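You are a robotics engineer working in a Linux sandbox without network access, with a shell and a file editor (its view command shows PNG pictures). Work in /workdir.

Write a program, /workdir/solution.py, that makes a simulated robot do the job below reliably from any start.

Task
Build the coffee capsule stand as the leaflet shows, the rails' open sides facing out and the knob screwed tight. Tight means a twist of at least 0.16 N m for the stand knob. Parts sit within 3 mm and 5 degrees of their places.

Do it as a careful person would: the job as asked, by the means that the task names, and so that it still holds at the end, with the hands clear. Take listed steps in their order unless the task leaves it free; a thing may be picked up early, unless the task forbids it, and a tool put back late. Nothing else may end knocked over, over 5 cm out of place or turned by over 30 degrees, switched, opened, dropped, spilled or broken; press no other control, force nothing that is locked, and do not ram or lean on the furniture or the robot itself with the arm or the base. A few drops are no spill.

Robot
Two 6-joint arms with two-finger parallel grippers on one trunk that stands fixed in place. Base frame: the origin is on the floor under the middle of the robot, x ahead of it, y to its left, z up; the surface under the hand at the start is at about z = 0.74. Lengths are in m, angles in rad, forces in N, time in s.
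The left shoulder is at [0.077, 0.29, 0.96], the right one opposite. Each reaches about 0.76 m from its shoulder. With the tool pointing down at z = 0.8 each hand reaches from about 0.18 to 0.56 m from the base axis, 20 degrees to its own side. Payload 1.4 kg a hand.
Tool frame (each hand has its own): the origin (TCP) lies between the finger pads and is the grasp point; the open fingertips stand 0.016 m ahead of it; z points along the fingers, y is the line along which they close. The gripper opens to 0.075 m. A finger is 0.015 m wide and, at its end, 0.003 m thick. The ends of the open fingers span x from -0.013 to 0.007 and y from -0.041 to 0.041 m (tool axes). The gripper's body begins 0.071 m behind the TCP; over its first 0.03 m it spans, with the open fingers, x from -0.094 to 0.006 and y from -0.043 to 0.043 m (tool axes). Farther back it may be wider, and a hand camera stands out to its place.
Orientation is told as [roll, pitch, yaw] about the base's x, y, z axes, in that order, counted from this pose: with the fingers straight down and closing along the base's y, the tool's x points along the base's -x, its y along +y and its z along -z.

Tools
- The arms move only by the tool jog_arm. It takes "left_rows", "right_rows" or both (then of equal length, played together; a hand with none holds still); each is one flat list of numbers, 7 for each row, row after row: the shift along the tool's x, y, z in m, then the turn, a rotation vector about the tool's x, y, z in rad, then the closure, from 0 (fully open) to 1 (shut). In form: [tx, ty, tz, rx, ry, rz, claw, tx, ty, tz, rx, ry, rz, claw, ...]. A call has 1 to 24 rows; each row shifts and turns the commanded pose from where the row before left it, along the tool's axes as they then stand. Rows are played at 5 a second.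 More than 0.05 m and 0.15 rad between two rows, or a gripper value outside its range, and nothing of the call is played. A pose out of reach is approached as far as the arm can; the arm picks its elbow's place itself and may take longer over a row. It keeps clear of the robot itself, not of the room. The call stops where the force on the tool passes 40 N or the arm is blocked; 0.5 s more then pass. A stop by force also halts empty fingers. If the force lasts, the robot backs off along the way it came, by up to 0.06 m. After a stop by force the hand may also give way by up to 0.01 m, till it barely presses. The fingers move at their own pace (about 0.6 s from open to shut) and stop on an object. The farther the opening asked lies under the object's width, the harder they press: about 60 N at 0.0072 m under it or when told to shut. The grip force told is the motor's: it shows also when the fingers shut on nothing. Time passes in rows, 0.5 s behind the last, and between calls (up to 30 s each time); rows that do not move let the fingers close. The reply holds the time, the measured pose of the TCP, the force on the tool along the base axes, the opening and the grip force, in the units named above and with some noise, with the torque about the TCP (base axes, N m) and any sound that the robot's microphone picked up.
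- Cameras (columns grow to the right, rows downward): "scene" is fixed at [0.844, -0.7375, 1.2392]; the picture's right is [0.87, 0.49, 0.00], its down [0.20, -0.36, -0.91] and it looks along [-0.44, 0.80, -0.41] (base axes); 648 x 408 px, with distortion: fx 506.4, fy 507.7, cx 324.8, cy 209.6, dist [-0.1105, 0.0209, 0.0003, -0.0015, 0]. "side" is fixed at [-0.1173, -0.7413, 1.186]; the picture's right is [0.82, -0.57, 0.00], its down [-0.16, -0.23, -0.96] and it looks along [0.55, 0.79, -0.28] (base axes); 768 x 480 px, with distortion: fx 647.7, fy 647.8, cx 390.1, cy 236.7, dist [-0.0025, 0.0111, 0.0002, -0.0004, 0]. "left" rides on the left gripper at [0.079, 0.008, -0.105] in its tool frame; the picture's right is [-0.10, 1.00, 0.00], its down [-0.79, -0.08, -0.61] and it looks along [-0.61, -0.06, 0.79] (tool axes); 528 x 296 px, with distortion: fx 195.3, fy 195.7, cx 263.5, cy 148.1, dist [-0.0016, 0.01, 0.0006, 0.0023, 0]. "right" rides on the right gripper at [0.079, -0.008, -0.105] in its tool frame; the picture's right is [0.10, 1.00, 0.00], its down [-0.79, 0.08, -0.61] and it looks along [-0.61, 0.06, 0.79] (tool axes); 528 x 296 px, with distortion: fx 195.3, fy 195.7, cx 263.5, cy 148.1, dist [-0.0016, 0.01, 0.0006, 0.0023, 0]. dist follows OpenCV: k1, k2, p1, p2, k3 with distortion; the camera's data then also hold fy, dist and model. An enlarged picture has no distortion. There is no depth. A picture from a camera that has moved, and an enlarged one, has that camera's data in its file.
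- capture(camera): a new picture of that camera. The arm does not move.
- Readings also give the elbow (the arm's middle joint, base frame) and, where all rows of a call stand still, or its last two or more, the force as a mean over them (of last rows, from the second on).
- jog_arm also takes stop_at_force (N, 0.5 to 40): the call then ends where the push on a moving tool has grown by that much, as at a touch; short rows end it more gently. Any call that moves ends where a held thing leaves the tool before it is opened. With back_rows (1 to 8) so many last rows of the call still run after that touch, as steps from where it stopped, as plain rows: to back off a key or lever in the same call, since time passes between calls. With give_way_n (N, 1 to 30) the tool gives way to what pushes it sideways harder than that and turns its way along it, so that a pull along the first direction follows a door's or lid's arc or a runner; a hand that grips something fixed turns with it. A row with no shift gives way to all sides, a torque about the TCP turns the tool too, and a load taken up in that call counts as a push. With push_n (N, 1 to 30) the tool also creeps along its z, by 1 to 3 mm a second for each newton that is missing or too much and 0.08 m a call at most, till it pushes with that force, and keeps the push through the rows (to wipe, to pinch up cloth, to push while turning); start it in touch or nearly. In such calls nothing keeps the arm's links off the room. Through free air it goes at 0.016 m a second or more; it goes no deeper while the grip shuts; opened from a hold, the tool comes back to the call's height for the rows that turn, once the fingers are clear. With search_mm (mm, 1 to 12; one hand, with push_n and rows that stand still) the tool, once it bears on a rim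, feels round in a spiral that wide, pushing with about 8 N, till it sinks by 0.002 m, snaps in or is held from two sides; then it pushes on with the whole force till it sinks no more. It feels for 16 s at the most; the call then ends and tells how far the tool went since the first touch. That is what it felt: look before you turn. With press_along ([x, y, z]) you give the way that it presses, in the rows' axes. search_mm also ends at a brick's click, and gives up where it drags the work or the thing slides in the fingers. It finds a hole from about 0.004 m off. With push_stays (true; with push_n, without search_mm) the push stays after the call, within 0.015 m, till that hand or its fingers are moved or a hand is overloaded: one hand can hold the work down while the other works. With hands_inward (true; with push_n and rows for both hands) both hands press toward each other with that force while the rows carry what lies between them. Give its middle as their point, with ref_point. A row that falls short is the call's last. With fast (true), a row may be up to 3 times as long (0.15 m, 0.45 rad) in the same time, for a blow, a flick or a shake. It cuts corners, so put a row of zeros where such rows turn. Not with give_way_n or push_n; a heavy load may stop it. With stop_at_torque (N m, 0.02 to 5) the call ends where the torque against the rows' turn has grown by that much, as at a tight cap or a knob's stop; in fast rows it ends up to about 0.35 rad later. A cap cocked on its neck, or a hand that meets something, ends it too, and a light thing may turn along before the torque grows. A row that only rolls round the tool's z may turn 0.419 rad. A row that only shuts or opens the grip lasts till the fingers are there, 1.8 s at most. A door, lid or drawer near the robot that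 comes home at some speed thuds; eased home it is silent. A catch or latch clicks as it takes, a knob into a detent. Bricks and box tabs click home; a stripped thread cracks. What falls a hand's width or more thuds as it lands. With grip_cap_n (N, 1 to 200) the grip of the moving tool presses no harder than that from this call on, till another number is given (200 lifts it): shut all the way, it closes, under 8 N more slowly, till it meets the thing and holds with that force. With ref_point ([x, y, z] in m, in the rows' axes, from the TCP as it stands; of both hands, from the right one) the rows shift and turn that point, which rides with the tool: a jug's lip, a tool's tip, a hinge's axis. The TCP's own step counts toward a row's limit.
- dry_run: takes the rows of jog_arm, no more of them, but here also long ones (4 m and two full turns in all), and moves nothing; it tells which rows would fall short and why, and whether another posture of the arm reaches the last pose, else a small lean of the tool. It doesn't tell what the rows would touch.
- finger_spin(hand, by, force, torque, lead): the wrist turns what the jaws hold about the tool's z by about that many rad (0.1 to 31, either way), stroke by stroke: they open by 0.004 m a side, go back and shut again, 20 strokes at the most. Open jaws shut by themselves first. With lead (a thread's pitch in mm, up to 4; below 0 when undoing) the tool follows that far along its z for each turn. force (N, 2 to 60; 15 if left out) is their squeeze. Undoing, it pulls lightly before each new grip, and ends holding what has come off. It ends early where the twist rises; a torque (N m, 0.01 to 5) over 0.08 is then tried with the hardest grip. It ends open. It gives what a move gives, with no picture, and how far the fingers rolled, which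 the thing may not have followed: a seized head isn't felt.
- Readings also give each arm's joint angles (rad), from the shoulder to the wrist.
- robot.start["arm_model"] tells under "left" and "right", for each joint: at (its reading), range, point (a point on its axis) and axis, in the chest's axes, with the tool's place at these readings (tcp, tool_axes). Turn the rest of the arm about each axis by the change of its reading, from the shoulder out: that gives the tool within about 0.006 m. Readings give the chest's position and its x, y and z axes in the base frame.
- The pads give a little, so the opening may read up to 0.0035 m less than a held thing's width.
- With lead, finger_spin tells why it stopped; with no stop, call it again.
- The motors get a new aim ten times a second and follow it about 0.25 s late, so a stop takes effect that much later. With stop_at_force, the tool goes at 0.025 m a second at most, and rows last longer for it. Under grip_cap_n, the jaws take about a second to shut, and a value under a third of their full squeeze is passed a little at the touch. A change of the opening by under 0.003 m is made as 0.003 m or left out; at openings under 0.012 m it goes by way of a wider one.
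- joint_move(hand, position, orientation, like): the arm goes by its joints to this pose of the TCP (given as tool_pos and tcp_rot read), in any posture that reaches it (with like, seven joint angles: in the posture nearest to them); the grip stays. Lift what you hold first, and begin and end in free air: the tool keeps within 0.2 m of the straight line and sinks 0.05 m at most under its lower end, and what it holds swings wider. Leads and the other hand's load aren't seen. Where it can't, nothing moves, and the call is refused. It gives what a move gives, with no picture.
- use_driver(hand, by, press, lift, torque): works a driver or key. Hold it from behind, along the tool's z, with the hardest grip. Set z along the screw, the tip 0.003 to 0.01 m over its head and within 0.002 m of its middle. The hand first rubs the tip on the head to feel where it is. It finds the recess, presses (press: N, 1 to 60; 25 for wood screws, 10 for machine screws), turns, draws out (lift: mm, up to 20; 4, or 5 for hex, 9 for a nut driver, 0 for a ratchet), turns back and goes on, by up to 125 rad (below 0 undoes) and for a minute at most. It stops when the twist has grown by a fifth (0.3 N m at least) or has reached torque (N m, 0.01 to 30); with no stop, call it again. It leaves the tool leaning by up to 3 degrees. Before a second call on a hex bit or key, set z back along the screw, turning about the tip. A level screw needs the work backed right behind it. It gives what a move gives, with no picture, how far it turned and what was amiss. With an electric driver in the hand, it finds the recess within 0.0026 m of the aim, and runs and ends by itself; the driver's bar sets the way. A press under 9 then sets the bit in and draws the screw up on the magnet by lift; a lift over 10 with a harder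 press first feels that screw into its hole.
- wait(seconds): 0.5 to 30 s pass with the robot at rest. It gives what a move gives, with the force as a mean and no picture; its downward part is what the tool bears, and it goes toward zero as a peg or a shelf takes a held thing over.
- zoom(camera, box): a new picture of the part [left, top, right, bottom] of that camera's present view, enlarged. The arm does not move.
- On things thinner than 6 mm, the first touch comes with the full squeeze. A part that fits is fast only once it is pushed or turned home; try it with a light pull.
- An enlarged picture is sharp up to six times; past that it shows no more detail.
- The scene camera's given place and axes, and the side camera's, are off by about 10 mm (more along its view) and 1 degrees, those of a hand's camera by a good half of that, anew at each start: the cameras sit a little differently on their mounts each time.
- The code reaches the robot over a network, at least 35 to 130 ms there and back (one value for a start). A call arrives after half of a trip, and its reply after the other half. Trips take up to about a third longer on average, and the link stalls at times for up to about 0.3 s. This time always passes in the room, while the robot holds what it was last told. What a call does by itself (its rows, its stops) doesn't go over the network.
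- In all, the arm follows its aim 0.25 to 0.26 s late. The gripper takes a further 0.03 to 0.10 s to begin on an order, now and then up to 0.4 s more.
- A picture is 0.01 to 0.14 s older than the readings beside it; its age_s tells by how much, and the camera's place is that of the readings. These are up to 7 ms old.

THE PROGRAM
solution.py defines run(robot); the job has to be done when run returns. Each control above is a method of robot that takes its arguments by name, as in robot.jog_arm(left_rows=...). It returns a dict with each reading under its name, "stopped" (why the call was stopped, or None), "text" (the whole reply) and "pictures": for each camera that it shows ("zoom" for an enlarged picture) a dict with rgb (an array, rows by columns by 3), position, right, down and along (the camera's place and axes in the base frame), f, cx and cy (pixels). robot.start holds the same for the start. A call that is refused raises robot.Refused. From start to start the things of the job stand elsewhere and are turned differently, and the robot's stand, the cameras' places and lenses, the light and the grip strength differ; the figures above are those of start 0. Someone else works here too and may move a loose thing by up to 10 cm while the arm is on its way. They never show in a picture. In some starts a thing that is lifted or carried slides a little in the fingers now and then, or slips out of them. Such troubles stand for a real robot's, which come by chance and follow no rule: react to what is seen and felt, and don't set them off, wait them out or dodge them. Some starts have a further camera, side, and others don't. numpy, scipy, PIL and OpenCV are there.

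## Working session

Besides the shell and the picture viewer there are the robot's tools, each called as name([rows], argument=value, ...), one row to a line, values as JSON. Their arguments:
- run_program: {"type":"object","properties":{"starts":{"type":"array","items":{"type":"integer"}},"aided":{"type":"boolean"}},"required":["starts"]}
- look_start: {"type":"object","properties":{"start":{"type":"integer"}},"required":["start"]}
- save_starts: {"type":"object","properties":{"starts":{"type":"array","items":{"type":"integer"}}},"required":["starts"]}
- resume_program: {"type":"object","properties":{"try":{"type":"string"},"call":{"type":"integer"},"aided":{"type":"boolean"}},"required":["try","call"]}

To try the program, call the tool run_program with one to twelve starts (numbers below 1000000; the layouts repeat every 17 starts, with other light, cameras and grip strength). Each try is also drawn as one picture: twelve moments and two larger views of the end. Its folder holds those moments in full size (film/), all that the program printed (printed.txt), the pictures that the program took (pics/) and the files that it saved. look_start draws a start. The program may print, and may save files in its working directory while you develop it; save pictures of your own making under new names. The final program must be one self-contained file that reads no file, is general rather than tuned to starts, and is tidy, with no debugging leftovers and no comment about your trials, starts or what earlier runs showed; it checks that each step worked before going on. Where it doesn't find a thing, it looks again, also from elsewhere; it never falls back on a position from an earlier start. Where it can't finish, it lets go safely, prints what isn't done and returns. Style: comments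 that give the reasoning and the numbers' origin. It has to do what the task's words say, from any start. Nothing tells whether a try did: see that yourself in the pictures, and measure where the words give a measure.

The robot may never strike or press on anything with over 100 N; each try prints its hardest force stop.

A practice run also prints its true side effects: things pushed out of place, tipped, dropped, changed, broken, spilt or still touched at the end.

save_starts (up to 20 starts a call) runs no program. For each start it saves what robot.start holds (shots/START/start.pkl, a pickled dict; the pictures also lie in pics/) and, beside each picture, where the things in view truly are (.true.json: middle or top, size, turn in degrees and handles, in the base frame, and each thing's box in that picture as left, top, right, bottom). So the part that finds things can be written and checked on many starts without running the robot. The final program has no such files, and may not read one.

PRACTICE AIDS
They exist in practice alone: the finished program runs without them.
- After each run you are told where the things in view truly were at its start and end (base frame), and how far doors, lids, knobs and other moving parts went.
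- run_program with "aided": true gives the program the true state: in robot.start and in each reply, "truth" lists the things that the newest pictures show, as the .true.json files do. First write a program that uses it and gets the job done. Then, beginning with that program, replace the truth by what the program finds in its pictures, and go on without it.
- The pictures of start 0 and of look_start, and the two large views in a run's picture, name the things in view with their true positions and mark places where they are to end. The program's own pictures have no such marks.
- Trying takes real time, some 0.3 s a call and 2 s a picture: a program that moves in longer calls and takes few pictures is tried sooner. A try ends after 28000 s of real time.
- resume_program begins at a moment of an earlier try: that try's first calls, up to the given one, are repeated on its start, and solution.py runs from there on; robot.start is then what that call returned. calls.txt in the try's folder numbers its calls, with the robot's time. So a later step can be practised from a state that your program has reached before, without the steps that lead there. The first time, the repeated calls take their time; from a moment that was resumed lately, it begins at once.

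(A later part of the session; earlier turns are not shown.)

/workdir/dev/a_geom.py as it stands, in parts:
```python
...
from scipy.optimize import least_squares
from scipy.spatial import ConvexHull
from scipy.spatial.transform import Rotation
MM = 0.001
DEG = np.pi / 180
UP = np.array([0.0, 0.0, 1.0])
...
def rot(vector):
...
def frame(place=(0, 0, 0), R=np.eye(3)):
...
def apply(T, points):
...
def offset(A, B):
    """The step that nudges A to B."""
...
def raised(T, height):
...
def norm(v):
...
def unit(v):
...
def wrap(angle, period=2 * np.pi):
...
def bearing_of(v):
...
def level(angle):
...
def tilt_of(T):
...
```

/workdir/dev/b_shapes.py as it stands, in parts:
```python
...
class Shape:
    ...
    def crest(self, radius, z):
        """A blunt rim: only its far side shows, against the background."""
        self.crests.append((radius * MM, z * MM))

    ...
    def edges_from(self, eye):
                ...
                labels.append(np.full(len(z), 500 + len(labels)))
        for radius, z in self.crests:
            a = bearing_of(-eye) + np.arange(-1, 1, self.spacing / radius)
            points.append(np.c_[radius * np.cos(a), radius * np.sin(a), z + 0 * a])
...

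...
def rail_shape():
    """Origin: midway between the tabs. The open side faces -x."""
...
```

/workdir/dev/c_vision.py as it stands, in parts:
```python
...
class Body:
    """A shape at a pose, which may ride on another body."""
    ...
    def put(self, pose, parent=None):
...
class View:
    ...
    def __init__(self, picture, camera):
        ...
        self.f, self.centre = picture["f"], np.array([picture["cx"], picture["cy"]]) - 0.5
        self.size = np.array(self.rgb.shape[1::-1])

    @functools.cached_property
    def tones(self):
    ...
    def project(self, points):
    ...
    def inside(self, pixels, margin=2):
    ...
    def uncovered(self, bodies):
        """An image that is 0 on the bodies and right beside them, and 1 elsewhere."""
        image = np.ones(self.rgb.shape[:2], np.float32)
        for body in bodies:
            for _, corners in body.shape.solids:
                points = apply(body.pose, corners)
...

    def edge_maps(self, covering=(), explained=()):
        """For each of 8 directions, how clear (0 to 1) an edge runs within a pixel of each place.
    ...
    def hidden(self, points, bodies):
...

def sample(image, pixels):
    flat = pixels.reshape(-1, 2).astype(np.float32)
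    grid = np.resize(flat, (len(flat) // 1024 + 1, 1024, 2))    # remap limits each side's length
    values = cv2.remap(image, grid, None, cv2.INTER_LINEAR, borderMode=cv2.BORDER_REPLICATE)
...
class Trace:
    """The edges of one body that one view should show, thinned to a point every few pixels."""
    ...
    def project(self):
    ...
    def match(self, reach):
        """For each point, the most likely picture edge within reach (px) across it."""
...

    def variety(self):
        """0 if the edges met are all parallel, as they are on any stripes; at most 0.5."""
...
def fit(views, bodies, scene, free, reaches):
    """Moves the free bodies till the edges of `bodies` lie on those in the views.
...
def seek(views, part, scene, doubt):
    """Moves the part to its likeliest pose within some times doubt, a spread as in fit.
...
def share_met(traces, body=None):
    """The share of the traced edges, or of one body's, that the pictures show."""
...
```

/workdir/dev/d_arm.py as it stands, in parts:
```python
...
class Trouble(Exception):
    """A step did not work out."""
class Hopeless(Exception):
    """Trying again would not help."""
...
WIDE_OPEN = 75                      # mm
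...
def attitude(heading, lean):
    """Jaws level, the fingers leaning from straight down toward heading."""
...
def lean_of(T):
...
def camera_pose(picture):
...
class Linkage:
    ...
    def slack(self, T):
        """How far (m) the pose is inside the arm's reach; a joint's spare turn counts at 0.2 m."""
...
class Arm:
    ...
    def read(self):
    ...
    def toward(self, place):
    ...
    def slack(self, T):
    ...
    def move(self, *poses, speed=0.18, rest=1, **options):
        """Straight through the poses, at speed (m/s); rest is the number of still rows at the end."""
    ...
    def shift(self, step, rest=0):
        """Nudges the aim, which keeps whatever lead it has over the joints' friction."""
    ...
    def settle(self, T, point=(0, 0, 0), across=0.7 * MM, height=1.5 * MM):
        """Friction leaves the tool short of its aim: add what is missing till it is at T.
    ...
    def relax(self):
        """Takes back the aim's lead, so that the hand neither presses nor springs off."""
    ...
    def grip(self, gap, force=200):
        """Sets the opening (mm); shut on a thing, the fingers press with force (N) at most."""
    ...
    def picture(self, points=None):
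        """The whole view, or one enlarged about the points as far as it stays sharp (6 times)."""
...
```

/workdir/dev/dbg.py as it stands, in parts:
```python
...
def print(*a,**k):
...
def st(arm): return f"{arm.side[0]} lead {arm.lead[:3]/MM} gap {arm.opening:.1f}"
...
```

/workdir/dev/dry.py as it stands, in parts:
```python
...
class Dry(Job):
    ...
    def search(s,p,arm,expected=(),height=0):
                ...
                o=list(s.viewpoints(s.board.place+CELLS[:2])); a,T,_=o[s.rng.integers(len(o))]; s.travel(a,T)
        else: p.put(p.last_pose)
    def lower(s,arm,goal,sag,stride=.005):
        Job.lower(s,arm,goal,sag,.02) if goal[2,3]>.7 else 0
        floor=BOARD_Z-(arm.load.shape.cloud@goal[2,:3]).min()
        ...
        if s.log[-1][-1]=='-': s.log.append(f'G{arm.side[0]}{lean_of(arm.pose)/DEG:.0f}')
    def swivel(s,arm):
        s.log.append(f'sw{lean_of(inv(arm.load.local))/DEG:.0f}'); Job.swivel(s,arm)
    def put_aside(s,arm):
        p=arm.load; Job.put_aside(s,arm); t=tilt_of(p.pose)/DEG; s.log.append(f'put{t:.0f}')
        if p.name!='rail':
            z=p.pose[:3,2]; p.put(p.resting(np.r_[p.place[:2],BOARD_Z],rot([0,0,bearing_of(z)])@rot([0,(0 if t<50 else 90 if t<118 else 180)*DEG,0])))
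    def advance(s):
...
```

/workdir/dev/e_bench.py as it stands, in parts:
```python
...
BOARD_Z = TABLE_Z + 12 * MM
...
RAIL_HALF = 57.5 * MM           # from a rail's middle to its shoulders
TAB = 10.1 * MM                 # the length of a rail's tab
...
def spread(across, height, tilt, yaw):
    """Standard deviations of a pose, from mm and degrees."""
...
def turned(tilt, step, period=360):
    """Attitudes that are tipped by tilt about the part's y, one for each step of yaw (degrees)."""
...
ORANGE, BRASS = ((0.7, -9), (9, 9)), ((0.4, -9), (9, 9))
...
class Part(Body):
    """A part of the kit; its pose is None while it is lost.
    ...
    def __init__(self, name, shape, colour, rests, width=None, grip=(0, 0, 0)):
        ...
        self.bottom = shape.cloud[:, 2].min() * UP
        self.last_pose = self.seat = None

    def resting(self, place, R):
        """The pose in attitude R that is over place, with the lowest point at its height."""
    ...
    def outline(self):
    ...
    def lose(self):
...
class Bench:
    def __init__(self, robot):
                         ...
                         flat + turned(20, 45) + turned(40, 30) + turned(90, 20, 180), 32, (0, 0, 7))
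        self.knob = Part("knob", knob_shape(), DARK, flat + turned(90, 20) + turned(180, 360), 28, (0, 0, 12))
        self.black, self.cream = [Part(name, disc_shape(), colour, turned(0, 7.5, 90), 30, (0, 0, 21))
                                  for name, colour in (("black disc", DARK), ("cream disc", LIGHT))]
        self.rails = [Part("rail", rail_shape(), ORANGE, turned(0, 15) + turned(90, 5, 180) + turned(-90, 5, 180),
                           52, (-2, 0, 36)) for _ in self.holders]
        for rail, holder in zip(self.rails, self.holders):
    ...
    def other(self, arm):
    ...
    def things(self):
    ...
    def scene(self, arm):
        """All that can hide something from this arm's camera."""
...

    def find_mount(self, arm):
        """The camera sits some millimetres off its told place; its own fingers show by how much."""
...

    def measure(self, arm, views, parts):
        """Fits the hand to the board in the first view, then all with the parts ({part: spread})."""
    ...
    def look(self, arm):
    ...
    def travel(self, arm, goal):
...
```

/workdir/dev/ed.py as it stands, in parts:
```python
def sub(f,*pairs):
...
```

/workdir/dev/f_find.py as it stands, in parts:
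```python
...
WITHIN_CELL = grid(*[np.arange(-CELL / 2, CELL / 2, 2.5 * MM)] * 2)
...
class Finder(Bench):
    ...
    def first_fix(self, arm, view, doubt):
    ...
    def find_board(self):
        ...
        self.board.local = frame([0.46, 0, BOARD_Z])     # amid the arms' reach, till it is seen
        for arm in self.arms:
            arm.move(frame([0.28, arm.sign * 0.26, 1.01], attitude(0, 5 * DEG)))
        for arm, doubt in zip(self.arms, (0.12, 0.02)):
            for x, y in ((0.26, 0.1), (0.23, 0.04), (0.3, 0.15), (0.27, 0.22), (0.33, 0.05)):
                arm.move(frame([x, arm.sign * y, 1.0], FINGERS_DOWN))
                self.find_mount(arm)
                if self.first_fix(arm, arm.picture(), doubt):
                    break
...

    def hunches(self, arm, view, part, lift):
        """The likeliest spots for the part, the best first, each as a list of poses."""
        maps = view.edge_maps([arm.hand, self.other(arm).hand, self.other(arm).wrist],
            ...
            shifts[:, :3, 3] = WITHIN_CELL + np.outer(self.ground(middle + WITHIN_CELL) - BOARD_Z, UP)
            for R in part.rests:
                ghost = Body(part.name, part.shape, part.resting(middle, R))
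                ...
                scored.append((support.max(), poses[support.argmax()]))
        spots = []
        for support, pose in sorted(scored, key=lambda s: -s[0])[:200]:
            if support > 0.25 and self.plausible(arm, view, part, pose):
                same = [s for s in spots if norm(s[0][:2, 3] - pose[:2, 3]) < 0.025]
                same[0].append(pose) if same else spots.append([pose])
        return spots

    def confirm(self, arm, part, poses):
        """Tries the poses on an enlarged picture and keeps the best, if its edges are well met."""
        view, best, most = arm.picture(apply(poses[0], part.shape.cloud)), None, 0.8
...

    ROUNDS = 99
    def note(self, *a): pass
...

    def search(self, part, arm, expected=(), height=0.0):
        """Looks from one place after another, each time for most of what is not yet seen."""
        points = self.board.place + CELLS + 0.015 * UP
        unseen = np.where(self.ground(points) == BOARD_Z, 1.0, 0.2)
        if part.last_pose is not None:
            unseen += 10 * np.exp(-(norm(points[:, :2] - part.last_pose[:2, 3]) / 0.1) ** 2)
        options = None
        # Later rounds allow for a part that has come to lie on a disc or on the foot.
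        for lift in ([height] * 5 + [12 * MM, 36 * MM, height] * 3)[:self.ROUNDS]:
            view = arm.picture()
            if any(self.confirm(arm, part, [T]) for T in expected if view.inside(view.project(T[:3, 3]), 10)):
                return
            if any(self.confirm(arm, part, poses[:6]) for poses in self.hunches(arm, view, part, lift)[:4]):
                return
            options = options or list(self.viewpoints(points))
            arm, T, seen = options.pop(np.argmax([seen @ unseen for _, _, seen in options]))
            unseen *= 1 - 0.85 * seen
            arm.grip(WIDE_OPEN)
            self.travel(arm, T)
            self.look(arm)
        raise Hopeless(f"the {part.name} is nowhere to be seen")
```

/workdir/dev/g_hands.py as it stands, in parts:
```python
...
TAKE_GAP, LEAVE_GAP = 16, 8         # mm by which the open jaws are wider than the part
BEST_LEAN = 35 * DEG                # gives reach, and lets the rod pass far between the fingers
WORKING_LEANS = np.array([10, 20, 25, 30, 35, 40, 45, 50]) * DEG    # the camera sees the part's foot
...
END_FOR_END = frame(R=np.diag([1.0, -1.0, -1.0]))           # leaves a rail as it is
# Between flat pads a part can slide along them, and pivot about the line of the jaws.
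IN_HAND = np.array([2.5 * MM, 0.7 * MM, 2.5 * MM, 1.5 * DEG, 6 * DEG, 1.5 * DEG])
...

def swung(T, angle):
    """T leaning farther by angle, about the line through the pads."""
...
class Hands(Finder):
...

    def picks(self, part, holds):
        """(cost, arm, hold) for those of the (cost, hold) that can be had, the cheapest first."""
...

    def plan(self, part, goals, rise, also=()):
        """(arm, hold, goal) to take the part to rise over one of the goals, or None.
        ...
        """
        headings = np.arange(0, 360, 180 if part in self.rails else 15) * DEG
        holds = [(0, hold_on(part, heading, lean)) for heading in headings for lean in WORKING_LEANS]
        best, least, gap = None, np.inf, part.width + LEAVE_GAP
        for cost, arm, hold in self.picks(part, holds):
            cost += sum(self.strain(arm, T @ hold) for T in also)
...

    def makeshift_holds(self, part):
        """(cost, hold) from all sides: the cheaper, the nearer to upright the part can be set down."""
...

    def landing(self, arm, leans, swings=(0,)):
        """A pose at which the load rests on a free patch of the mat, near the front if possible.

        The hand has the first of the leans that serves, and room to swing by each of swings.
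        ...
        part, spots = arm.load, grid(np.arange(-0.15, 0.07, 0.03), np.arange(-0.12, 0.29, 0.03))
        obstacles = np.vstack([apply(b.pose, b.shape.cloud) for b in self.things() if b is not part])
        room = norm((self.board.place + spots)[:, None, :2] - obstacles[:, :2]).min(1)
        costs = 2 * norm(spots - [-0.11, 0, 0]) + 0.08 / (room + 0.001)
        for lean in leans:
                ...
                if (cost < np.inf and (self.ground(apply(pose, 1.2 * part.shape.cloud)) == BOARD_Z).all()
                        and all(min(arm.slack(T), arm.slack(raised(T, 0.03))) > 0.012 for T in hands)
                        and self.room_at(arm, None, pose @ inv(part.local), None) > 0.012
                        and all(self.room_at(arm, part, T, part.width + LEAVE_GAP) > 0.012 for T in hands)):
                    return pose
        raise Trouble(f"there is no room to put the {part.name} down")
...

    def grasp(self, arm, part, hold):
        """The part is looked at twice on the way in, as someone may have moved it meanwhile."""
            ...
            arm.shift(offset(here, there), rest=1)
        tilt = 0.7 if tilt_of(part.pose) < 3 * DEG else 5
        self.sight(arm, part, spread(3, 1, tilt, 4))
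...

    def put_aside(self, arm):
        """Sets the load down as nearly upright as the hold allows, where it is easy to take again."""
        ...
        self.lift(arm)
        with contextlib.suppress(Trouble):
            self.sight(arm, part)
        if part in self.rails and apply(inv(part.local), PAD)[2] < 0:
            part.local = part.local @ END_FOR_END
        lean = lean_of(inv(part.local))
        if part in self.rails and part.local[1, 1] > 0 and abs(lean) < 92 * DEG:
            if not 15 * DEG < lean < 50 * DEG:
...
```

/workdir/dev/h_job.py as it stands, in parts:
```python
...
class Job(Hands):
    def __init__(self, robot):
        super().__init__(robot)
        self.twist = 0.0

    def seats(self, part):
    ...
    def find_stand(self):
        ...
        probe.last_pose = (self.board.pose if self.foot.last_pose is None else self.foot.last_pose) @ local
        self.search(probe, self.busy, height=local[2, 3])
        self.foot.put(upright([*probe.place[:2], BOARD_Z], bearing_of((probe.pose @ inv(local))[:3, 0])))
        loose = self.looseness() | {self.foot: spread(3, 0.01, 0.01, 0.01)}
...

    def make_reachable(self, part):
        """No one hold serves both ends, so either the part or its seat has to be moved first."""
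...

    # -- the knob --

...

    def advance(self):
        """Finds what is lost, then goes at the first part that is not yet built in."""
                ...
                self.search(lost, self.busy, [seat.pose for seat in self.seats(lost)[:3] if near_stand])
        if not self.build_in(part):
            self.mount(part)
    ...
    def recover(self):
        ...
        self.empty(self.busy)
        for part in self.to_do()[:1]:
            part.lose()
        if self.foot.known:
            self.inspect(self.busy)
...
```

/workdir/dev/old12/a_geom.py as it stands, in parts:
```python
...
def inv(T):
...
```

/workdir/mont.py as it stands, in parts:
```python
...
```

View /workdir/v/a.png

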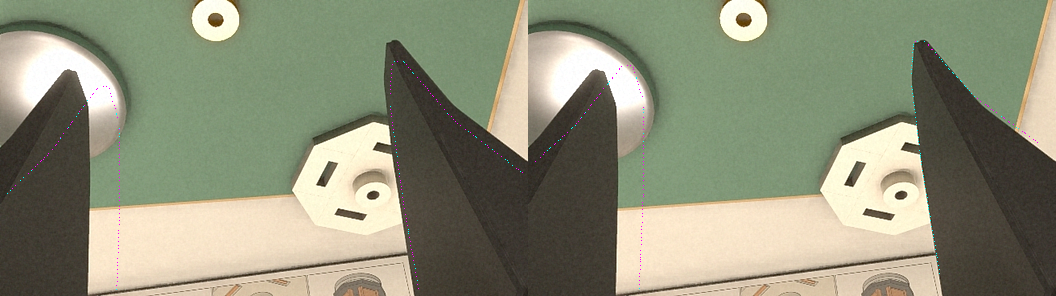

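```bash
cd /workdir/dev; python3 - <<'E'
from ed import sub
sub('e_bench.py', ('    def find_mount(self, arm):','    def measure('), '''    def fingers_view(self, arm):
        box = [(x, y, z) for x, z in ((0.015, 0.02), (-0.02, -0.025)) for y in (-0.052, 0.052)]
        return arm.picture(apply(arm.pose, box))

    def find_mount(self, arm, views):
        """The camera sits some millimetres off its told place; its own fingers show by how much.

        The fit starts from many places, as an edge in the background can catch it. Tells if it worked.
        """
        fingers, fits = Body("fingers", arm.hand.shape, frame(), arm.hand), []
        for start in itertools.product((-6 * MM, 0, 6 * MM), repeat=3):
            arm.camera.local = frame(start) @ arm.told_mount
            traces = fit(views, [fingers], [], {arm.camera: (arm.told_mount, spread(5, 5, 0.1, 0.1))},
                         (20, 15, 10, 8, 5, 3, 2, 2))
            fits.append((share_met(traces), arm.camera.local))
        share, arm.camera.local = max(fits, key=lambda f: f[0])
        return share > 0.75

''')
sub('f_find.py', '''        for arm in self.arms:
            arm.move(frame([0.28, arm.sign * 0.26, 1.01], attitude(0, 5 * DEG)))
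        for arm, doubt in zip(self.arms, (0.12, 0.02)):
''','''        for arm in self.arms:
            arm.move(frame([0.28, arm.sign * 0.26, 1.01], attitude(0, 5 * DEG)))
        for arm, doubt in zip(self.arms, (0.12, 0.02)):
            views = [self.fingers_view(arm)]
''','''                self.find_mount(arm)
                if self.first_fix(arm, arm.picture(), doubt):''','''                views.append(self.fingers_view(arm))
                if self.find_mount(arm, views[-2:]) and self.first_fix(arm, arm.picture(), doubt):''')
sub('b_shapes.py','''"""A blunt rim: only its far side shows, against the background."""''','''"""A blunt rim: only its far side shows, against the background, and not from above."""''',
'''        for radius, z in self.crests:
''','''        for radius, z in self.crests if abs(eye[2]) < 1.2 * norm(eye[:2]) else ():
''')
E
grep -n "def measure" -B3 e_bench.py | head; cat ed.py
cat > t15.py <<'E'
exec(open('/workdir/dev/rep.py').read())
for d in sorted(glob.glob('/workdir/runs/01[2-5]*')):
    if not os.path.exists(d+'/states.pkl'): continue
    L=[l.split() for l in open(d+'/log.txt') if 'find_mount' in l]
    for l in L:
        if float(l[2])>.95: continue
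        r=Run(os.path.basename(d)); n=int(l[0][1:-1]); st=next(s for s in r.S if s['n']>n); arm,_,_=r.load(st)
        v=r.view(n,arm); old=arm.camera.local
        p=json.load(open(r.P[st['n']][:-3]+'json')); arm.told_mount=inv(st['read'])@camera_pose(p)
        t=time.time(); ok=r.j.find_mount(arm,[v]); tr=Trace(v,Body("f",arm.hand.shape,frame(),arm.hand),[]); tr.match(2)
        print(d[-11:],n,l[2][:4],'->%.2f'%share_met([tr]),offset(old,arm.camera.local)[:3]/MM,offset(arm.told_mount,arm.camera.local)/SC,'%.1fs'%(time.time()-t))
E
python3 t15.py; cd ..; ls runs/015_start17/d/o*; python3 mont.py v/a.png 3 0.8 runs/015_start17/d/o0{238,428,609}drop.png
```

```text
127-        share, arm.camera.local = max(fits, key=lambda f: f[0])
128-        return share > 0.75
129-
130:    def measure(self, arm, views, parts):
def sub(f,*pairs):
    s=open(f).read()
    for a,b in zip(pairs[::2],pairs[1::2]):
        if isinstance(a,tuple):
            i=s.index(a[0]); j=s.index(a[1],i) if a[1] else len(s); s=s[:i]+b+s[j:]
        else:
            assert a in s,(f,a); s=s.replace(a,b)
    open(f,'w').write(s)
013_start14 4 0.83 ->0.94 [-0.1  0.  -0.2] [-1.  -3.4  3.7 -0.3 -0.   0.2] 0.3s
/013_start9 4 0.82 ->0.85 [-0.  -0.2 -0. ] [10.3 -0.5 -2.4  0.2  0.  -0.1] 0.3s
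014_start18 4 0.54 ->0.90 [-7.4  2.8 13.7] [-9.7  3.7  7.6  0.  -0.1  0. ] 0.3s
014_start18 11 0.89 ->0.91 [-0.1  0.  -0.1] [-7.2  0.3  5.4  0.3  0.  -0.2] 0.3s
014_start25 11 0.23 ->1.00 [-3.2  4.6 28.9] [ 4.3  7.7 -0.7 -0.1  0.   0.1] 0.3s
014_start30 4 0.79 ->0.79 [-0.  -0.1 -0. ] [ 5.1 -4.5 -5.1  0.2 -0.  -0.2] 0.3s
015_start18 4 0.49 ->0.89 [-5.8  2.5 12.5] [-9.7  4.   7.6  0.  -0.1  0. ] 0.3s
015_start18 11 0.91 ->0.88 [-0.2  0.  -0.2] [-7.   0.3  5.1  0.3  0.  -0.3] 0.3s
runs/015_start17/d/o0050drop.png
runs/015_start17/d/o0119drop.png
runs/015_start17/d/o0238drop.png
runs/015_start17/d/o0428drop.png
runs/015_start17/d/o0609drop.png
runs/015_start17/d/o0654drop.png
```

View /workdir/v/a.png

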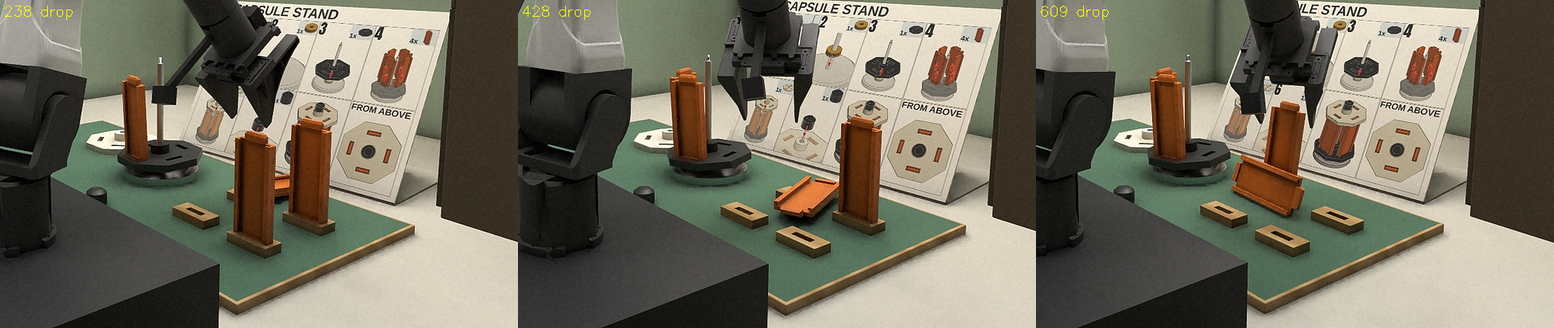

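```bash
cd /workdir/dev; python3 - <<'E'
from ed import sub
sub('f_find.py', ('    def hunches(','    def confirm('), '''    def hunches(self, arm, view, part, rests, lift):
        """Poses at which the part may lie in one of the rests, the likeliest first."""
        maps = view.edge_maps([arm.hand, self.other(arm).hand, self.other(arm).wrist],
                              [Trace(view, b, self.scene(arm), 2) for b in (self.board, *self.things())])
        free = view.uncovered(self.things())

        @functools.cache
        def cells_at(height):
            """The cells that show the part's colour at this height, apart from known things."""
            levels = (self.board.place + CELLS + height * UP)[:, None] + WITHIN_CELL
            return [self.board.place + cell for cell, points in zip(CELLS, levels)
                    if self.tinted(arm, view, part, points) @ sample(free, view.project(points)) >= 10]

        scored = []
        for R in rests:
            rest = part.resting(lift * UP, R)
            for middle in cells_at(round(rest[2, 3], 2)):
                ghost = Body(part.name, part.shape, frame(middle) @ rest)
                poses = np.tile(ghost.pose, (len(WITHIN_CELL), 1, 1))
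                poses[:, :3, 3] += WITHIN_CELL + np.outer(self.ground(middle + WITHIN_CELL) - BOARD_Z, UP)
                support = Trace(view, ghost, [ghost], 3).support(maps, poses) + UPRIGHT_BONUS * (R[2, 2] > 0.99)
                scored.append((support.max(), poses[support.argmax()]))
        return [pose for support, pose in sorted(scored, key=lambda s: -s[0])[:300]
                if support > 0.25 and self.plausible(arm, view, part, pose)]

''')
E
cat > t16.py <<'E'
exec(open('/workdir/dev/rep.py').read())
r=Run('015_start17'); j=r.j
T=[R @ rot([0,0,roll*DEG]) for tilt in (30,50,70,90) for R in turned(tilt,7.5,180 if tilt==90 else 360) for roll in range(0,360,30)]
L=[l for l in open(r.d+'/log.txt') if 'first_fix' in l]
for a,l in zip(j.arms,L): a.mat_colour=np.array(l.split('mat [')[1].split(']')[0].split(),float)
ims=[]
for st in r.S:
    if None in [d if d is None else 1 for d in st['parts'].values()] and st['n'] in range(430,640) and not 440<st['n']<600:
        arm,(view,),parts=r.load(st); part,=parts; t=time.time(); H=j.hunches(arm,view,part,T,0); print(st['n'],len(H),'%.0fs'%(time.time()-t))
        out=[]
        for P in H[:20]:
            part.put(P); scene=j.scene(arm); d=spread(4,3,8,8); seek([view],part,scene,d); seek([view],part,scene,d/2); tr=fit([view],[part],scene,{part:(part.pose,d)},(2,2)); out.append((share_met(tr),part.pose,tr,P))
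        for s,P,tr,Q in sorted(out,key=lambda o:-o[0])[:3]: print('   %.2f'%s,P[:3,3]/MM,'axis',P[:3,2],'x',P[:3,0],'from',Q[:3,3]/MM,Q[:3,2],Q[:3,0])
        ims.append(draw(view,max(out,key=lambda o:o[0])[2] if out else []))
cv2.imwrite('/workdir/v/a.png',np.vstack([np.hstack(ims[:2]),np.hstack(ims[2:4])])[...,::-1])
E
python3 t16.py; grep -n "\[6[1-3][0-9]\] try" ../runs/015_start17/log.txt | awk '{print $2}' | uniq | tr '\n' ' '
```

```text
436 29 12s
   0.94 [ 480.8 -202.6  757.1] axis [0.9 0.3 0. ] x [-0.  -0.1  1. ] from [ 479.9 -199.5  759.4] [1.  0.3 0. ] [-0.  0.  1.]
   0.93 [ 479.5 -205.3  762.2] axis [ 0.9  0.4 -0. ] x [-0.   0.1  1. ] from [ 482.4 -204.5  759.4] [0.9 0.4 0. ] [-0.  0.  1.]
   0.90 [ 481.7 -206.7  760.4] axis [ 0.9  0.4 -0. ] x [-0.   0.1  1. ] from [ 484.9 -212.   759.4] [0.9 0.5 0. ] [-0.  0.  1.]
617 164 15s
   0.91 [ 458.4 -172.5  779.4] axis [0.1 1.  0. ] x [ 0.9 -0.1 -0.3] from [ 457.4 -172.   776.4] [0.1 1.  0. ] [ 0.9 -0.1 -0.5]
   0.89 [ 476.6 -170.4  754.1] axis [-0.   1.   0.1] x [ 0.  -0.1  1. ] from [ 484.9 -169.5  759.4] [-0.1  1.   0. ] [-0. -0.  1.]
   0.87 [ 468.7 -171.3  766.5] axis [-0.   1.   0.1] x [-0.5 -0.1  0.9] from [ 464.9 -172.   771.4] [0. 1. 0.] [-0.5 -0.   0.9]
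624 206 22s
   0.97 [ 459.7 -172.6  778. ] axis [0.1 1.  0. ] x [ 0.9 -0.1 -0.3] from [ 459.9 -172.   776.4] [0. 1. 0.] [ 0.9 -0.  -0.5]
   0.96 [ 459.7 -172.6  777.9] axis [0.1 1.  0. ] x [ 0.9 -0.1 -0.3] from [ 462.4 -172.   776.4] [0.1 1.  0. ] [ 0.9 -0.1 -0.5]
   0.89 [ 460.8 -172.6  778. ] axis [0.1 1.  0. ] x [-1.   0.1  0.1] from [ 462.4 -172.   777.9] [0. 1. 0.] [-1.  0. -0.]
632 125 28s
   0.88 [ 473.3 -177.8  793.2] axis [-0.2  0.9  0.4] x [ 0.8 -0.1  0.6] from [ 477.4 -177.   796.2] [-0.2  0.9  0.3] [0.9 0.1 0.5]
   0.83 [ 461.6 -173.9  775.5] axis [0.1 1.  0. ] x [ 0.9 -0.1 -0.3] from [ 457.4 -174.5  776.4] [0.1 1.  0. ] [ 0.9 -0.1 -0.5]
   0.83 [ 450.4 -199.9  805.7] axis [-0.4  0.6  0.6] x [ 0.7 -0.2  0.7] from [ 449.9 -197.   803.8] [-0.5  0.6  0.6] [ 0.7 -0.1  0.7]
[618] [619] [620] [621] [625] [626] [627] [628] [633] [634] [635] [636] 
```

View /workdir/v/a.png

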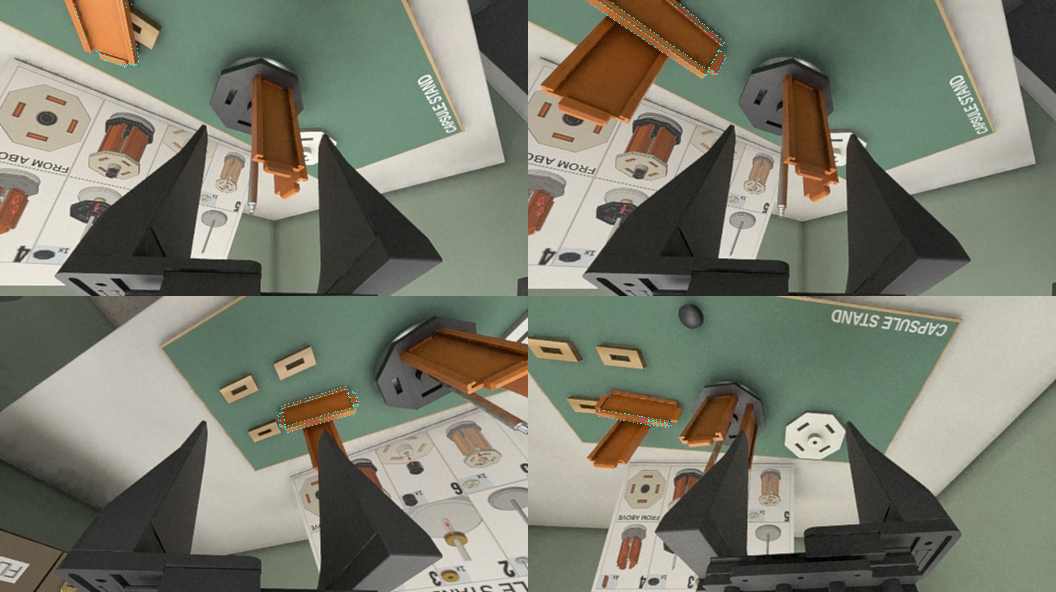

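```bash
cd /workdir/dev; python3 - <<'E'
from ed import sub
sub('f_find.py', ('    def confirm(','    ROUNDS = 99'), '''    def confirm(self, arm, part, poses, views):
        """Tries the poses on an enlarged picture and keeps the best, if its edges are well met.

        One picture can't tell how a part is tipped, so a tipped pose also has to suit two whole
        views. Till there are two that show it, it only serves as a hint.
        """
        close = arm.picture(np.vstack([apply(pose, part.shape.cloud) for pose in poses[:3]]))
        scene, best, most, sure = [part, *self.scene(arm)], None, 0.8, False
        for pose in poses:
            part.put(pose)
            tipped = tilt_of(pose) > 5 * DEG
            doubt, used = (spread(3, 3, 5, 5), [close, *views]) if tipped else (spread(4, 2, 1.5, 8), [close])
            if tipped:
                seek(views, part, scene, 1.6 * doubt)
            for _ in range(2):
                seek(used, part, scene, doubt)
                traces = fit(used, [part], scene, {part: (pose, doubt)}, (5, 3, 2, 2))
            shown = [t for t in traces if t.share_shown() > 0.55]
            merit = share_met(shown) + UPRIGHT_BONUS * (not tipped)
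            self.note(close, part, traces, merit)
            if (merit > most and shown[0].view is close and shown[0].variety() > 0.08
                    and self.plausible(arm, close, part, part.pose)):
                best, most, sure = part.pose, merit, len(shown) == (3 if tipped else 1)
        part.local = best
        if not sure:
            part.lose()
            return False
        # Distance is what a picture tells worst: what nearly touches the ground lies on it.
        sight_line, hover = part.place - arm.camera.place, (part.outline[:, 2] - self.ground(part.outline)).min()
        if abs(hover) < 5 * MM:
            part.put(frame(-hover * sight_line / sight_line[2]) @ best)
        return True

''',
'''        """Poses at which the part may lie in one of the rests, the likeliest first."""''','''        """The likeliest spots for the part, the best first, each as a list of poses."""''',
'def hunches(self, arm, view, part, rests, lift)','def hunches(self, arm, view, part, lift)','for R in rests:','for R in part.rests:',
('        return [pose for support, pose in sorted','    def confirm('),'''        spots = []
        for support, pose in sorted(scored, key=lambda s: -s[0])[:300]:
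            if support > 0.25 and self.plausible(arm, view, part, pose):
                sight_line = unit(pose[:3, 3] - view.camera.place)
                same = [s for s in spots if norm(np.cross(s[0][:3, 3] - pose[:3, 3], sight_line)) < 0.025]
                same[0].append(pose) if same else spots.append([pose])
        return [poses[:16 if part in self.rails else 6] for poses in spots[:4]]

''',
('    def search(',None),'''    def search(self, part, arm, expected=(), height=0.0):
        """Looks from one place after another, each time for most of what is not yet seen.

        Tells if the part was found.
        """
        points = self.board.place + CELLS + 0.015 * UP
        unseen = np.where(self.ground(points) == BOARD_Z, 1.0, 0.2)
        options, views = None, []
        # Later rounds allow for a part that has come to lie on a disc or on the foot.
        for lift in ([height] * 5 + [12 * MM, 36 * MM, height] * 3)[:self.ROUNDS]:
            view = arm.picture()
            views = [*views[-1:], view]
            for pose in expected:
                if view.inside(view.project(pose[:3, 3]), 10) and self.confirm(arm, part, [pose], views):
                    return True
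            if any(self.confirm(arm, part, poses, views) for poses in self.hunches(arm, view, part, lift)):
                return True
            if part.last_pose is not None:
                unseen += 10 * np.exp(-(norm(points[:, :2] - part.last_pose[:2, 3]) / 0.1) ** 2)
                part.last_pose = None
            view.freeze(arm.hand)
            options = [(a, T, seen) for a, T, seen in options or self.viewpoints(points)
                       if norm((T @ a.camera.local)[:3, 3] - view.camera.place) > 0.08]
            if not options:
                break
            arm, T, seen = max(options, key=lambda option: option[2] @ unseen)
            unseen *= 1 - 0.85 * seen
            arm.grip(WIDE_OPEN)
            self.travel(arm, T)
            self.look(arm)
        return False
''')
sub('c_vision.py','''        self.size = np.array(self.rgb.shape[1::-1])

''','''        self.size, self.covers = np.array(self.rgb.shape[1::-1]), []

    def freeze(self, hand):
        """Keeps the view valid when the hand that bears the camera moves on."""
        self.camera = Body("camera", None, self.camera.pose)
        self.covers = [Body("hand", hand.shape, hand.pose, skin=hand.skin)]

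''','''        for body in bodies:
            back, rest = inv(body.pose), ~hidden''','''        for body in [*bodies, *self.covers]:
            back, rest = inv(body.pose), ~hidden''',
'''    def variety(self):''','''    def share_shown(self):
        """The share of the body that is neither hidden by others nor cut off, which counts thrice."""
        framed = self.view.inside(self.view.project(apply(self.body.pose, self.body.shape.cloud))).mean()
        return framed ** 3 * len(self.points) / max(1, len(Trace(self.view, self.body, [self.body]).points))

    def variety(self):''')
sub('e_bench.py','''        self.rails = [Part("rail", rail_shape(), ORANGE, turned(0, 15) + turned(90, 5, 180) + turned(-90, 5, 180),
                           52, (-2, 0, 36)) for _ in self.holders]''','''        # A rail that has toppled may lean on a holder or on another rail, at any angle.
        toppled = [R @ roll for tilt in (30, 50, 70, 90) for R in turned(tilt, 7.5, 180 if tilt == 90 else 360)
                   for roll in turned(0, 30)]
        self.rails = [Part("rail", rail_shape(), ORANGE, turned(0, 15) + toppled, 52, (-2, 0, 36))
                      for _ in self.holders]''',
'''        self.last_pose = self.seat = None
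''','''        self.last_pose, self.seat, self.failures = None, None, 0
''')
E
```

```text
(no output)
```

```bash
cd /workdir/dev; python3 - <<'E'
from ed import sub
sub('c_vision.py',('    def share_shown(self):','    def variety(self):'),'',
'''

def sample(image''','''
    def shows(self, points, bodies):
        """Nearly all of the points are in the frame, and the bodies hide less than half."""
        return self.inside(self.project(points)).mean() > 0.8 and self.hidden(points, bodies).mean() < 0.45


def sample(image''')
sub('f_find.py','''            shown = [t for t in traces if t.share_shown() > 0.55]
            merit = share_met(shown) + UPRIGHT_BONUS * (not tipped)
''','''            shown = [t for t in traces if t.view.shows(part.outline, scene[1:])]
            merit = min((share_met([t]) for t in shown), default=0) + UPRIGHT_BONUS * (not tipped)
''')
sub('e_bench.py',' + turned(180, 360)','')
sub('g_hands.py',('    def picks(','    def plan('),'''    def picks(self, part, holds, arms=None, pose=None):
        """(cost, arm, hold) for those of the (cost, hold) that can be had, the cheapest first."""
        picks, gap, pose = [], part.width + TAKE_GAP, part.pose if pose is None else pose
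        for arm, (cost, hold) in itertools.product(arms or self.arms, holds):
            T = pose @ hold
            cost += self.strain(arm, raised(T, 0.04)) if T[2, 2] < -0.5 else np.inf
            if cost < np.inf:
                # The grip may go up to 3 mm higher, to keep twice the arm's jitter off the board.
                lack = max(0, 2 * MM - self.over_ground(arm, T, gap))
                T = raised(T, lack)
                room = self.room_at(arm, part, T, gap) if lack < 3 * MM and arm.slack(T) > 0.008 else 0
                if room > 2 * MM:
                    picks.append((cost + 3 * MM / room, arm, inv(pose) @ T))
        return sorted(picks, key=lambda pick: pick[0])

    def working_holds(self, part):
        headings = np.arange(0, 360, 180 if part in self.rails else 15) * DEG
        return [(0, hold_on(part, heading, lean)) for heading in headings for lean in WORKING_LEANS]

''',
'''        headings = np.arange(0, 360, 180 if part in self.rails else 15) * DEG
        holds = [(0, hold_on(part, heading, lean)) for heading in headings for lean in WORKING_LEANS]
        best, least, gap = None, np.inf, part.width + LEAVE_GAP
        for cost, arm, hold in self.picks(part, holds):''','''        best, least, gap = None, np.inf, part.width + LEAVE_GAP
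        for cost, arm, hold in self.picks(part, self.working_holds(part)):''',
('    def makeshift_holds(','    def landing('),'''    def rail_holds(self, rail, headings, leans):
        """(cost, hold) at several places along the rail: the nearer to an end, the cheaper."""
        return [(-slide / 50, end @ raised(hold_on(rail, heading * DEG, lean * DEG), slide * MM))
                for end, slide, heading, lean in itertools.product((frame(), END_FOR_END), (12, 0, -14, -28),
                                                                   headings, leans)]

    def swivel_picks(self, rail, pose=None):
        """Picks after which the rail can be stood on its tab, the camera clearing the mat.

        The right arm alone reaches the holders.
        """
        holds = [(cost, hold) for cost, hold in self.rail_holds(rail, [0], range(-55, 90, 10))
                 if self.can_swivel(inv(hold))]
        return self.picks(rail, holds, [self.right], pose)

    def can_swivel(self, in_hand):
        hold = inv(top_end_held(in_hand))
        lowest = apply(hold, self.right.wrist.shape.cloud)[:, 2].min() + RAIL_HALF + TAB
        return hold[1, 1] > 0 and -65 * DEG < lean_of(hold) < 92 * DEG and lowest > 8 * MM

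    def makeshift_picks(self, part):
        """Picks from all sides: the cheaper, the nearer to upright the part can be set down."""
        leans = np.arange(-175, 180, 10)
        if part in self.rails:
            return self.swivel_picks(part) or self.picks(part, self.rail_holds(part, [0, 180], leans))
        return self.picks(part, [(3 * np.min(wrap(lean - GROUND_LEANS) ** 2), hold_on(part, heading, lean))
                                 for heading in np.arange(0, 360, 15) * DEG for lean in leans * DEG])

''',
'''    def landing(self, arm, leans, swings=(0,)):
        """A pose at which the load rests on a free patch of the mat, near the front if possible.
''','''    def elbow_room(self, part, places):
        """How far, seen from above, each of the places is from all other things."""
        obstacles = np.vstack([apply(b.pose, b.shape.cloud) for b in self.things() if b is not part])
        return KDTree(obstacles[:, :2]).query(places[..., :2])[0]

    def landing(self, arm, leans, swings=(0,), suits=lambda pose: True):
        """A pose at which the load rests on a free patch of the mat, near the front if possible.
''',
'''        obstacles = np.vstack([apply(b.pose, b.shape.cloud) for b in self.things() if b is not part])
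        room = norm((self.board.place + spots)[:, None, :2] - obstacles[:, :2]).min(1)
        costs = 2 * norm(spots - [-0.11, 0, 0]) + 0.08 / (room + 0.001)''','''        room = self.elbow_room(part, self.board.place + spots)
        costs = 2 * norm(spots - HANDY) + 0.08 / (room + 0.001)''',
'''for T in hands)):
                    return pose''','''for T in hands)
                        and suits(pose)):
                    return pose''',
'''# Between flat pads''','''HANDY = np.array([-0.11, 0, 0])     # on the board: in front of the stand, where both arms reach well
# Between flat pads''',
'''def swung(T, angle):''','''def top_end_held(in_hand):
    """A rail's pose in the hand, with the end that is nearer to the pads counted as its top."""
    return in_hand @ END_FOR_END if apply(inv(in_hand), PAD)[2] < 0 else in_hand


def swung(T, angle):''',
('    def put_aside(',None),'''    def lay_down(self, arm):
        """As nearly upright as the hold allows; a rail flat, and so that it can be swivelled next."""
        part = arm.load
        lean, suits = lean_of(inv(part.local)), lambda pose: True
        if part in self.rails:
            lean, suits = wrap(lean - np.pi / 2, np.pi), lambda pose: self.swivel_picks(part, flattened(part, pose))
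        leans = sorted([np.clip(lean, *GROUND_LEANS[[0, -1]]), *GROUND_LEANS], key=lambda x: abs(wrap(x - lean)))
        rest = self.landing(arm, leans, suits=suits)
        self.travel(arm, raised(rest, 0.025) @ inv(part.local))
        self.look(arm)
        self.lower(arm, raised(rest, -2 * MM), arm.lead)

    def put_aside(self, arm):
        """Leaves the load where it is easy to take again: a rail in a holder, if it can be."""
        part = arm.load
        self.lift(arm)
        with contextlib.suppress(Trouble):
            self.sight(arm, part)
        if part in self.rails and arm is self.right and self.can_swivel(part.local):
            part.local = top_end_held(part.local)
            if not 15 * DEG < lean_of(inv(part.local)) < 50 * DEG:
                self.swivel(arm)
            self.into_holder(arm)
        else:
            self.lay_down(arm)
        self.let_go(arm)
        self.rise(arm)

    def shoves(self, part):
        """(cost, arm, from, to) for the nearly shut fingers to push the part 5 cm toward free room."""
        outline = part.outline
        middle, here = outline.mean(0), self.elbow_room(part, outline)
        for angle in np.arange(0, 360, 20) * DEG:
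            way = level(angle)
            there = self.elbow_room(part, outline + np.array([0.02, 0.05])[:, None, None] * way)
            crowding = np.exp(-there / 0.01).mean() - np.exp(-here / 0.01).mean()
            cost = 15 * crowding + 20 * norm(middle + 0.05 * way - self.board.place - HANDY)
            for arm, turn, lean in itertools.product(self.arms, np.arange(-90, 91, 45) * DEG, GROUND_LEANS[2:]):
                R = attitude(arm.toward(middle) + turn, lean)
                T = frame(middle - R @ PAD, R)
                T = raised(T, max(0, 3 * MM - self.over_ground(arm, T, SHOVE_GAP)))
                behind = (frame(-back * way) @ T for back in np.arange(0.015, 0.1, 0.005))
                start = next((T for T in behind if self.room_at(arm, None, T, SHOVE_GAP) > 5 * MM), None)
                if start is not None:
                    poses = [frame(ahead * way) @ start for ahead in np.linspace(0, 0.056, 5)]
                    strain = self.strain(arm, raised(start, 0.03)) + self.strain(arm, poses[-1])
                    if strain < np.inf and all(self.room_at(arm, part, T, SHOVE_GAP) > 2 * MM for T in poses):
                        yield cost + 0.3 * strain, arm, poses

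    def shove(self, part):
        """For a part that no hold fits: it is wedged in, on its narrow side, or turned awkwardly."""
        _, arm, poses = min(self.shoves(part), key=lambda shove: shove[0], default=(0, None, None))
        if arm is None:
            raise Trouble(f"the {part.name} can't be taken where it lies")
        arm.grip(SHOVE_GAP)
        self.approach(arm, part, raised(poses[0], 0.03))
        self.sight(arm, part, spread(3, 1, 5, 4))
        for T in poses:
            arm.shift(offset(arm.pose, T))
            arm.shift(offset(arm.pose, T)[2] * UP)
        arm.relax()
        self.rise(arm)
        part.lose()
''',
('    def grasp(','        tilt = 0.7'),'''    def approach(self, arm, part, T):
        """Between tall neighbours the hand goes down in stages, and finds its bearings at each."""
        stages = [T]
        while self.room_at(arm, part, stages[0], None) < 0.012 and arm.slack(raised(stages[0], 0.04)) > 0.012:
            stages.insert(0, raised(stages[0], 0.04))
        self.travel(arm, stages[0])
        for here, there in itertools.pairwise(stages):
            self.look(arm)
            arm.settle(here, across=2 * MM, height=5 * MM)
            arm.shift(offset(here, there), rest=1)

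    def grasp(self, arm, part, hold):
        """The part is looked at twice on the way in, as someone may have moved it meanwhile."""
        arm.grip(part.width + TAKE_GAP)
        self.approach(arm, part, raised(part.pose @ hold, 0.04))
''','''BEST_LEAN = 35''','''SHOVE_GAP = 4                       # mm
BEST_LEAN = 35''')
sub('a_geom.py','import ConvexHull','import ConvexHull, KDTree')
sub('h_job.py',('    def make_reachable(','    # -- the knob --'),'''    def in_holder(self, part):
        return (part in self.rails and tilt_of(part.pose) < 10 * DEG
                and any(norm((part.place - holder.place)[:2]) < 8 * MM for holder in self.holders))

    def takeable(self, part):
        return part.known and bool(self.picks(part, self.working_holds(part)) if self.in_holder(part)
                                   else self.makeshift_picks(part))

    def make_reachable(self, part):
        """No one hold serves both ends, so either the part or its seat has to be moved first."""
        if self.in_holder(part) and self.takeable(part):
            return self.bring_slot_round()
        picks = self.makeshift_picks(part)
        if not picks:
            return self.shove(part)
        _, arm, hold = picks[0]
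        self.grasp(arm, part, hold)
        self.put_aside(arm)
        if tilt_of(part.pose) > 5 * DEG:
            part.lose()

''',
'''        self.search(probe, self.busy, height=local[2, 3])
''','''        if not self.search(probe, self.busy, height=local[2, 3]):
            raise Hopeless("the stand is nowhere to be seen")
''',
('    def advance(','        if not self.build_in(part):'),'''    def next_part(self):
        """The rails may go in any order; one that is hard to get waits till the others are out of the way."""
        part = self.to_do()[0]
        if part in self.rails:
            return min((r for r in self.rails if not r.seat), key=lambda r: 2 * (not self.takeable(r)) + r.failures // 2)
        return part

    def advance(self):
        """Finds what is lost, then goes at the next part that is not yet built in."""
        if not self.foot.known:
            self.find_stand()
        # Large things first: once known, their hubs and rims can't be taken for the small ones.
        for lost in sorted(self.parts, key=lambda p: -p.shape.radius):
            if not lost.known:
                near_stand = lost.last_pose is not None and norm((lost.last_pose[:3, 3] - self.foot.place)[:2]) < 0.05
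                self.search(lost, self.busy, [seat.pose for seat in self.seats(lost)[:3] if near_stand])
        part = self.at_hand = self.next_part()
        if not part.known:
            raise Hopeless(f"the {part.name} is nowhere to be seen")
''',
'''        self.twist = 0.0
''','''        self.twist, self.at_hand = 0.0, None
''',
'''                with contextlib.suppress(Trouble):
                    self.put_aside(arm)
        if arm.holding:
''','''                with contextlib.suppress(Trouble):
                    self.put_aside(arm)
        if arm.holding:
            with contextlib.suppress(Trouble):
                self.lay_down(arm)
''',
'''        for part in self.to_do()[:1]:
            part.lose()
''','''        if self.at_hand in self.to_do():
            self.at_hand.failures += 1
            self.at_hand.lose()
''')
sub('dry.py',"        else: p.put(p.last_pose)\n","        else: p.put(p.last_pose)\n        return True\n",
"    def swivel(s,arm):","""    def shove(s,p):
        o=min(s.shoves(p),key=lambda x:x[0],default=None); P=p.pose; Job.shove(s,p); d=o[2][-1][:3,3]-o[2][0][:3,3]; s.log.append(f'shove{o[1].side[0]}{bearing_of(d)/DEG:.0f}')
        P=frame(.85*d)@P; p.last_pose=flattened(p,P) if p.name=='rail' else P
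    def swivel(s,arm):""",
"        if p.name!='rail':\n","        if p.name=='rail' and t>5: p.put(flattened(p,p.pose))\n        if p.name!='rail':\n")
sub('g_hands.py','''def swung(T, angle):''','''def flattened(rail, pose):
    """Where a rail comes to lie that is let go at pose, one end on the board."""
    x = np.sign(pose[2, 0]) * UP
    z = unit(np.cross(x, pose[:3, 1]))
    return rail.resting(np.r_[pose[:2, 3], BOARD_Z], np.c_[x, np.cross(z, x), z])


def swung(T, angle):''')
E
cat drydrop.py
```

```text
"""random landings, one part at a time"""
from dry import *
import copy
def land(j,p,rng):
    for _ in range(1000):
        a=rng.random()**1.5; c=(1-a)*p.place+a*j.foot.place+rng.normal(0,.04,3); c[2]=BOARD_Z
        t={'rail':rng.choice([90,-90]),'knob':rng.choice([0,90,90,180])}.get(p.name,0)
        T=p.resting(c,rot([0,0,rng.uniform(0,6.3)])@rot([0,t*DEG,0])); X=apply(T,p.shape.cloud)
        if (j.ground(X)==BOARD_Z).mean()>.7 and all(b.shape.distance(apply(inv(b.pose),X)).min()>0 for b in j.things() if b is not p): return T,t
def before(j):
    p=j.to_do()[0]
    if p.name[:2] not in sys.argv[1] or getattr(j,'inner',0): return
    for k in range(int(sys.argv[2])):
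        c=copy.deepcopy(j,{id(x):x for x in [j.left.robot.start,j.left.lens,j.right.lens,*[b.shape for b in j.things()]]}); c.inner=1; c.log=[]; q=c.to_do()[0]; T,t=land(c,q,j.rng); q.put(T); res='LOOP'; t0=time.time()
        try:
            for _ in range(6):
                c.advance()
                if q.seat: res='ok'; break
        except Trouble as e: res='FAIL '+str(e)+' '+'<'.join(f.name for f in traceback.extract_tb(e.__traceback__)[:3:-1])
        print(I,j.parts.index(p),p.name,t,(T[:2,3]-j.board.place[:2])/MM,'%.0f'%(bearing_of(T[:3,2])/DEG),res,'%.0fs'%(time.time()-t0),*[x for x in c.log if x[-1]!='-'],flush=True)
for I in map(int,sys.argv[3:]): dry(I,seed=I,before=before)
```

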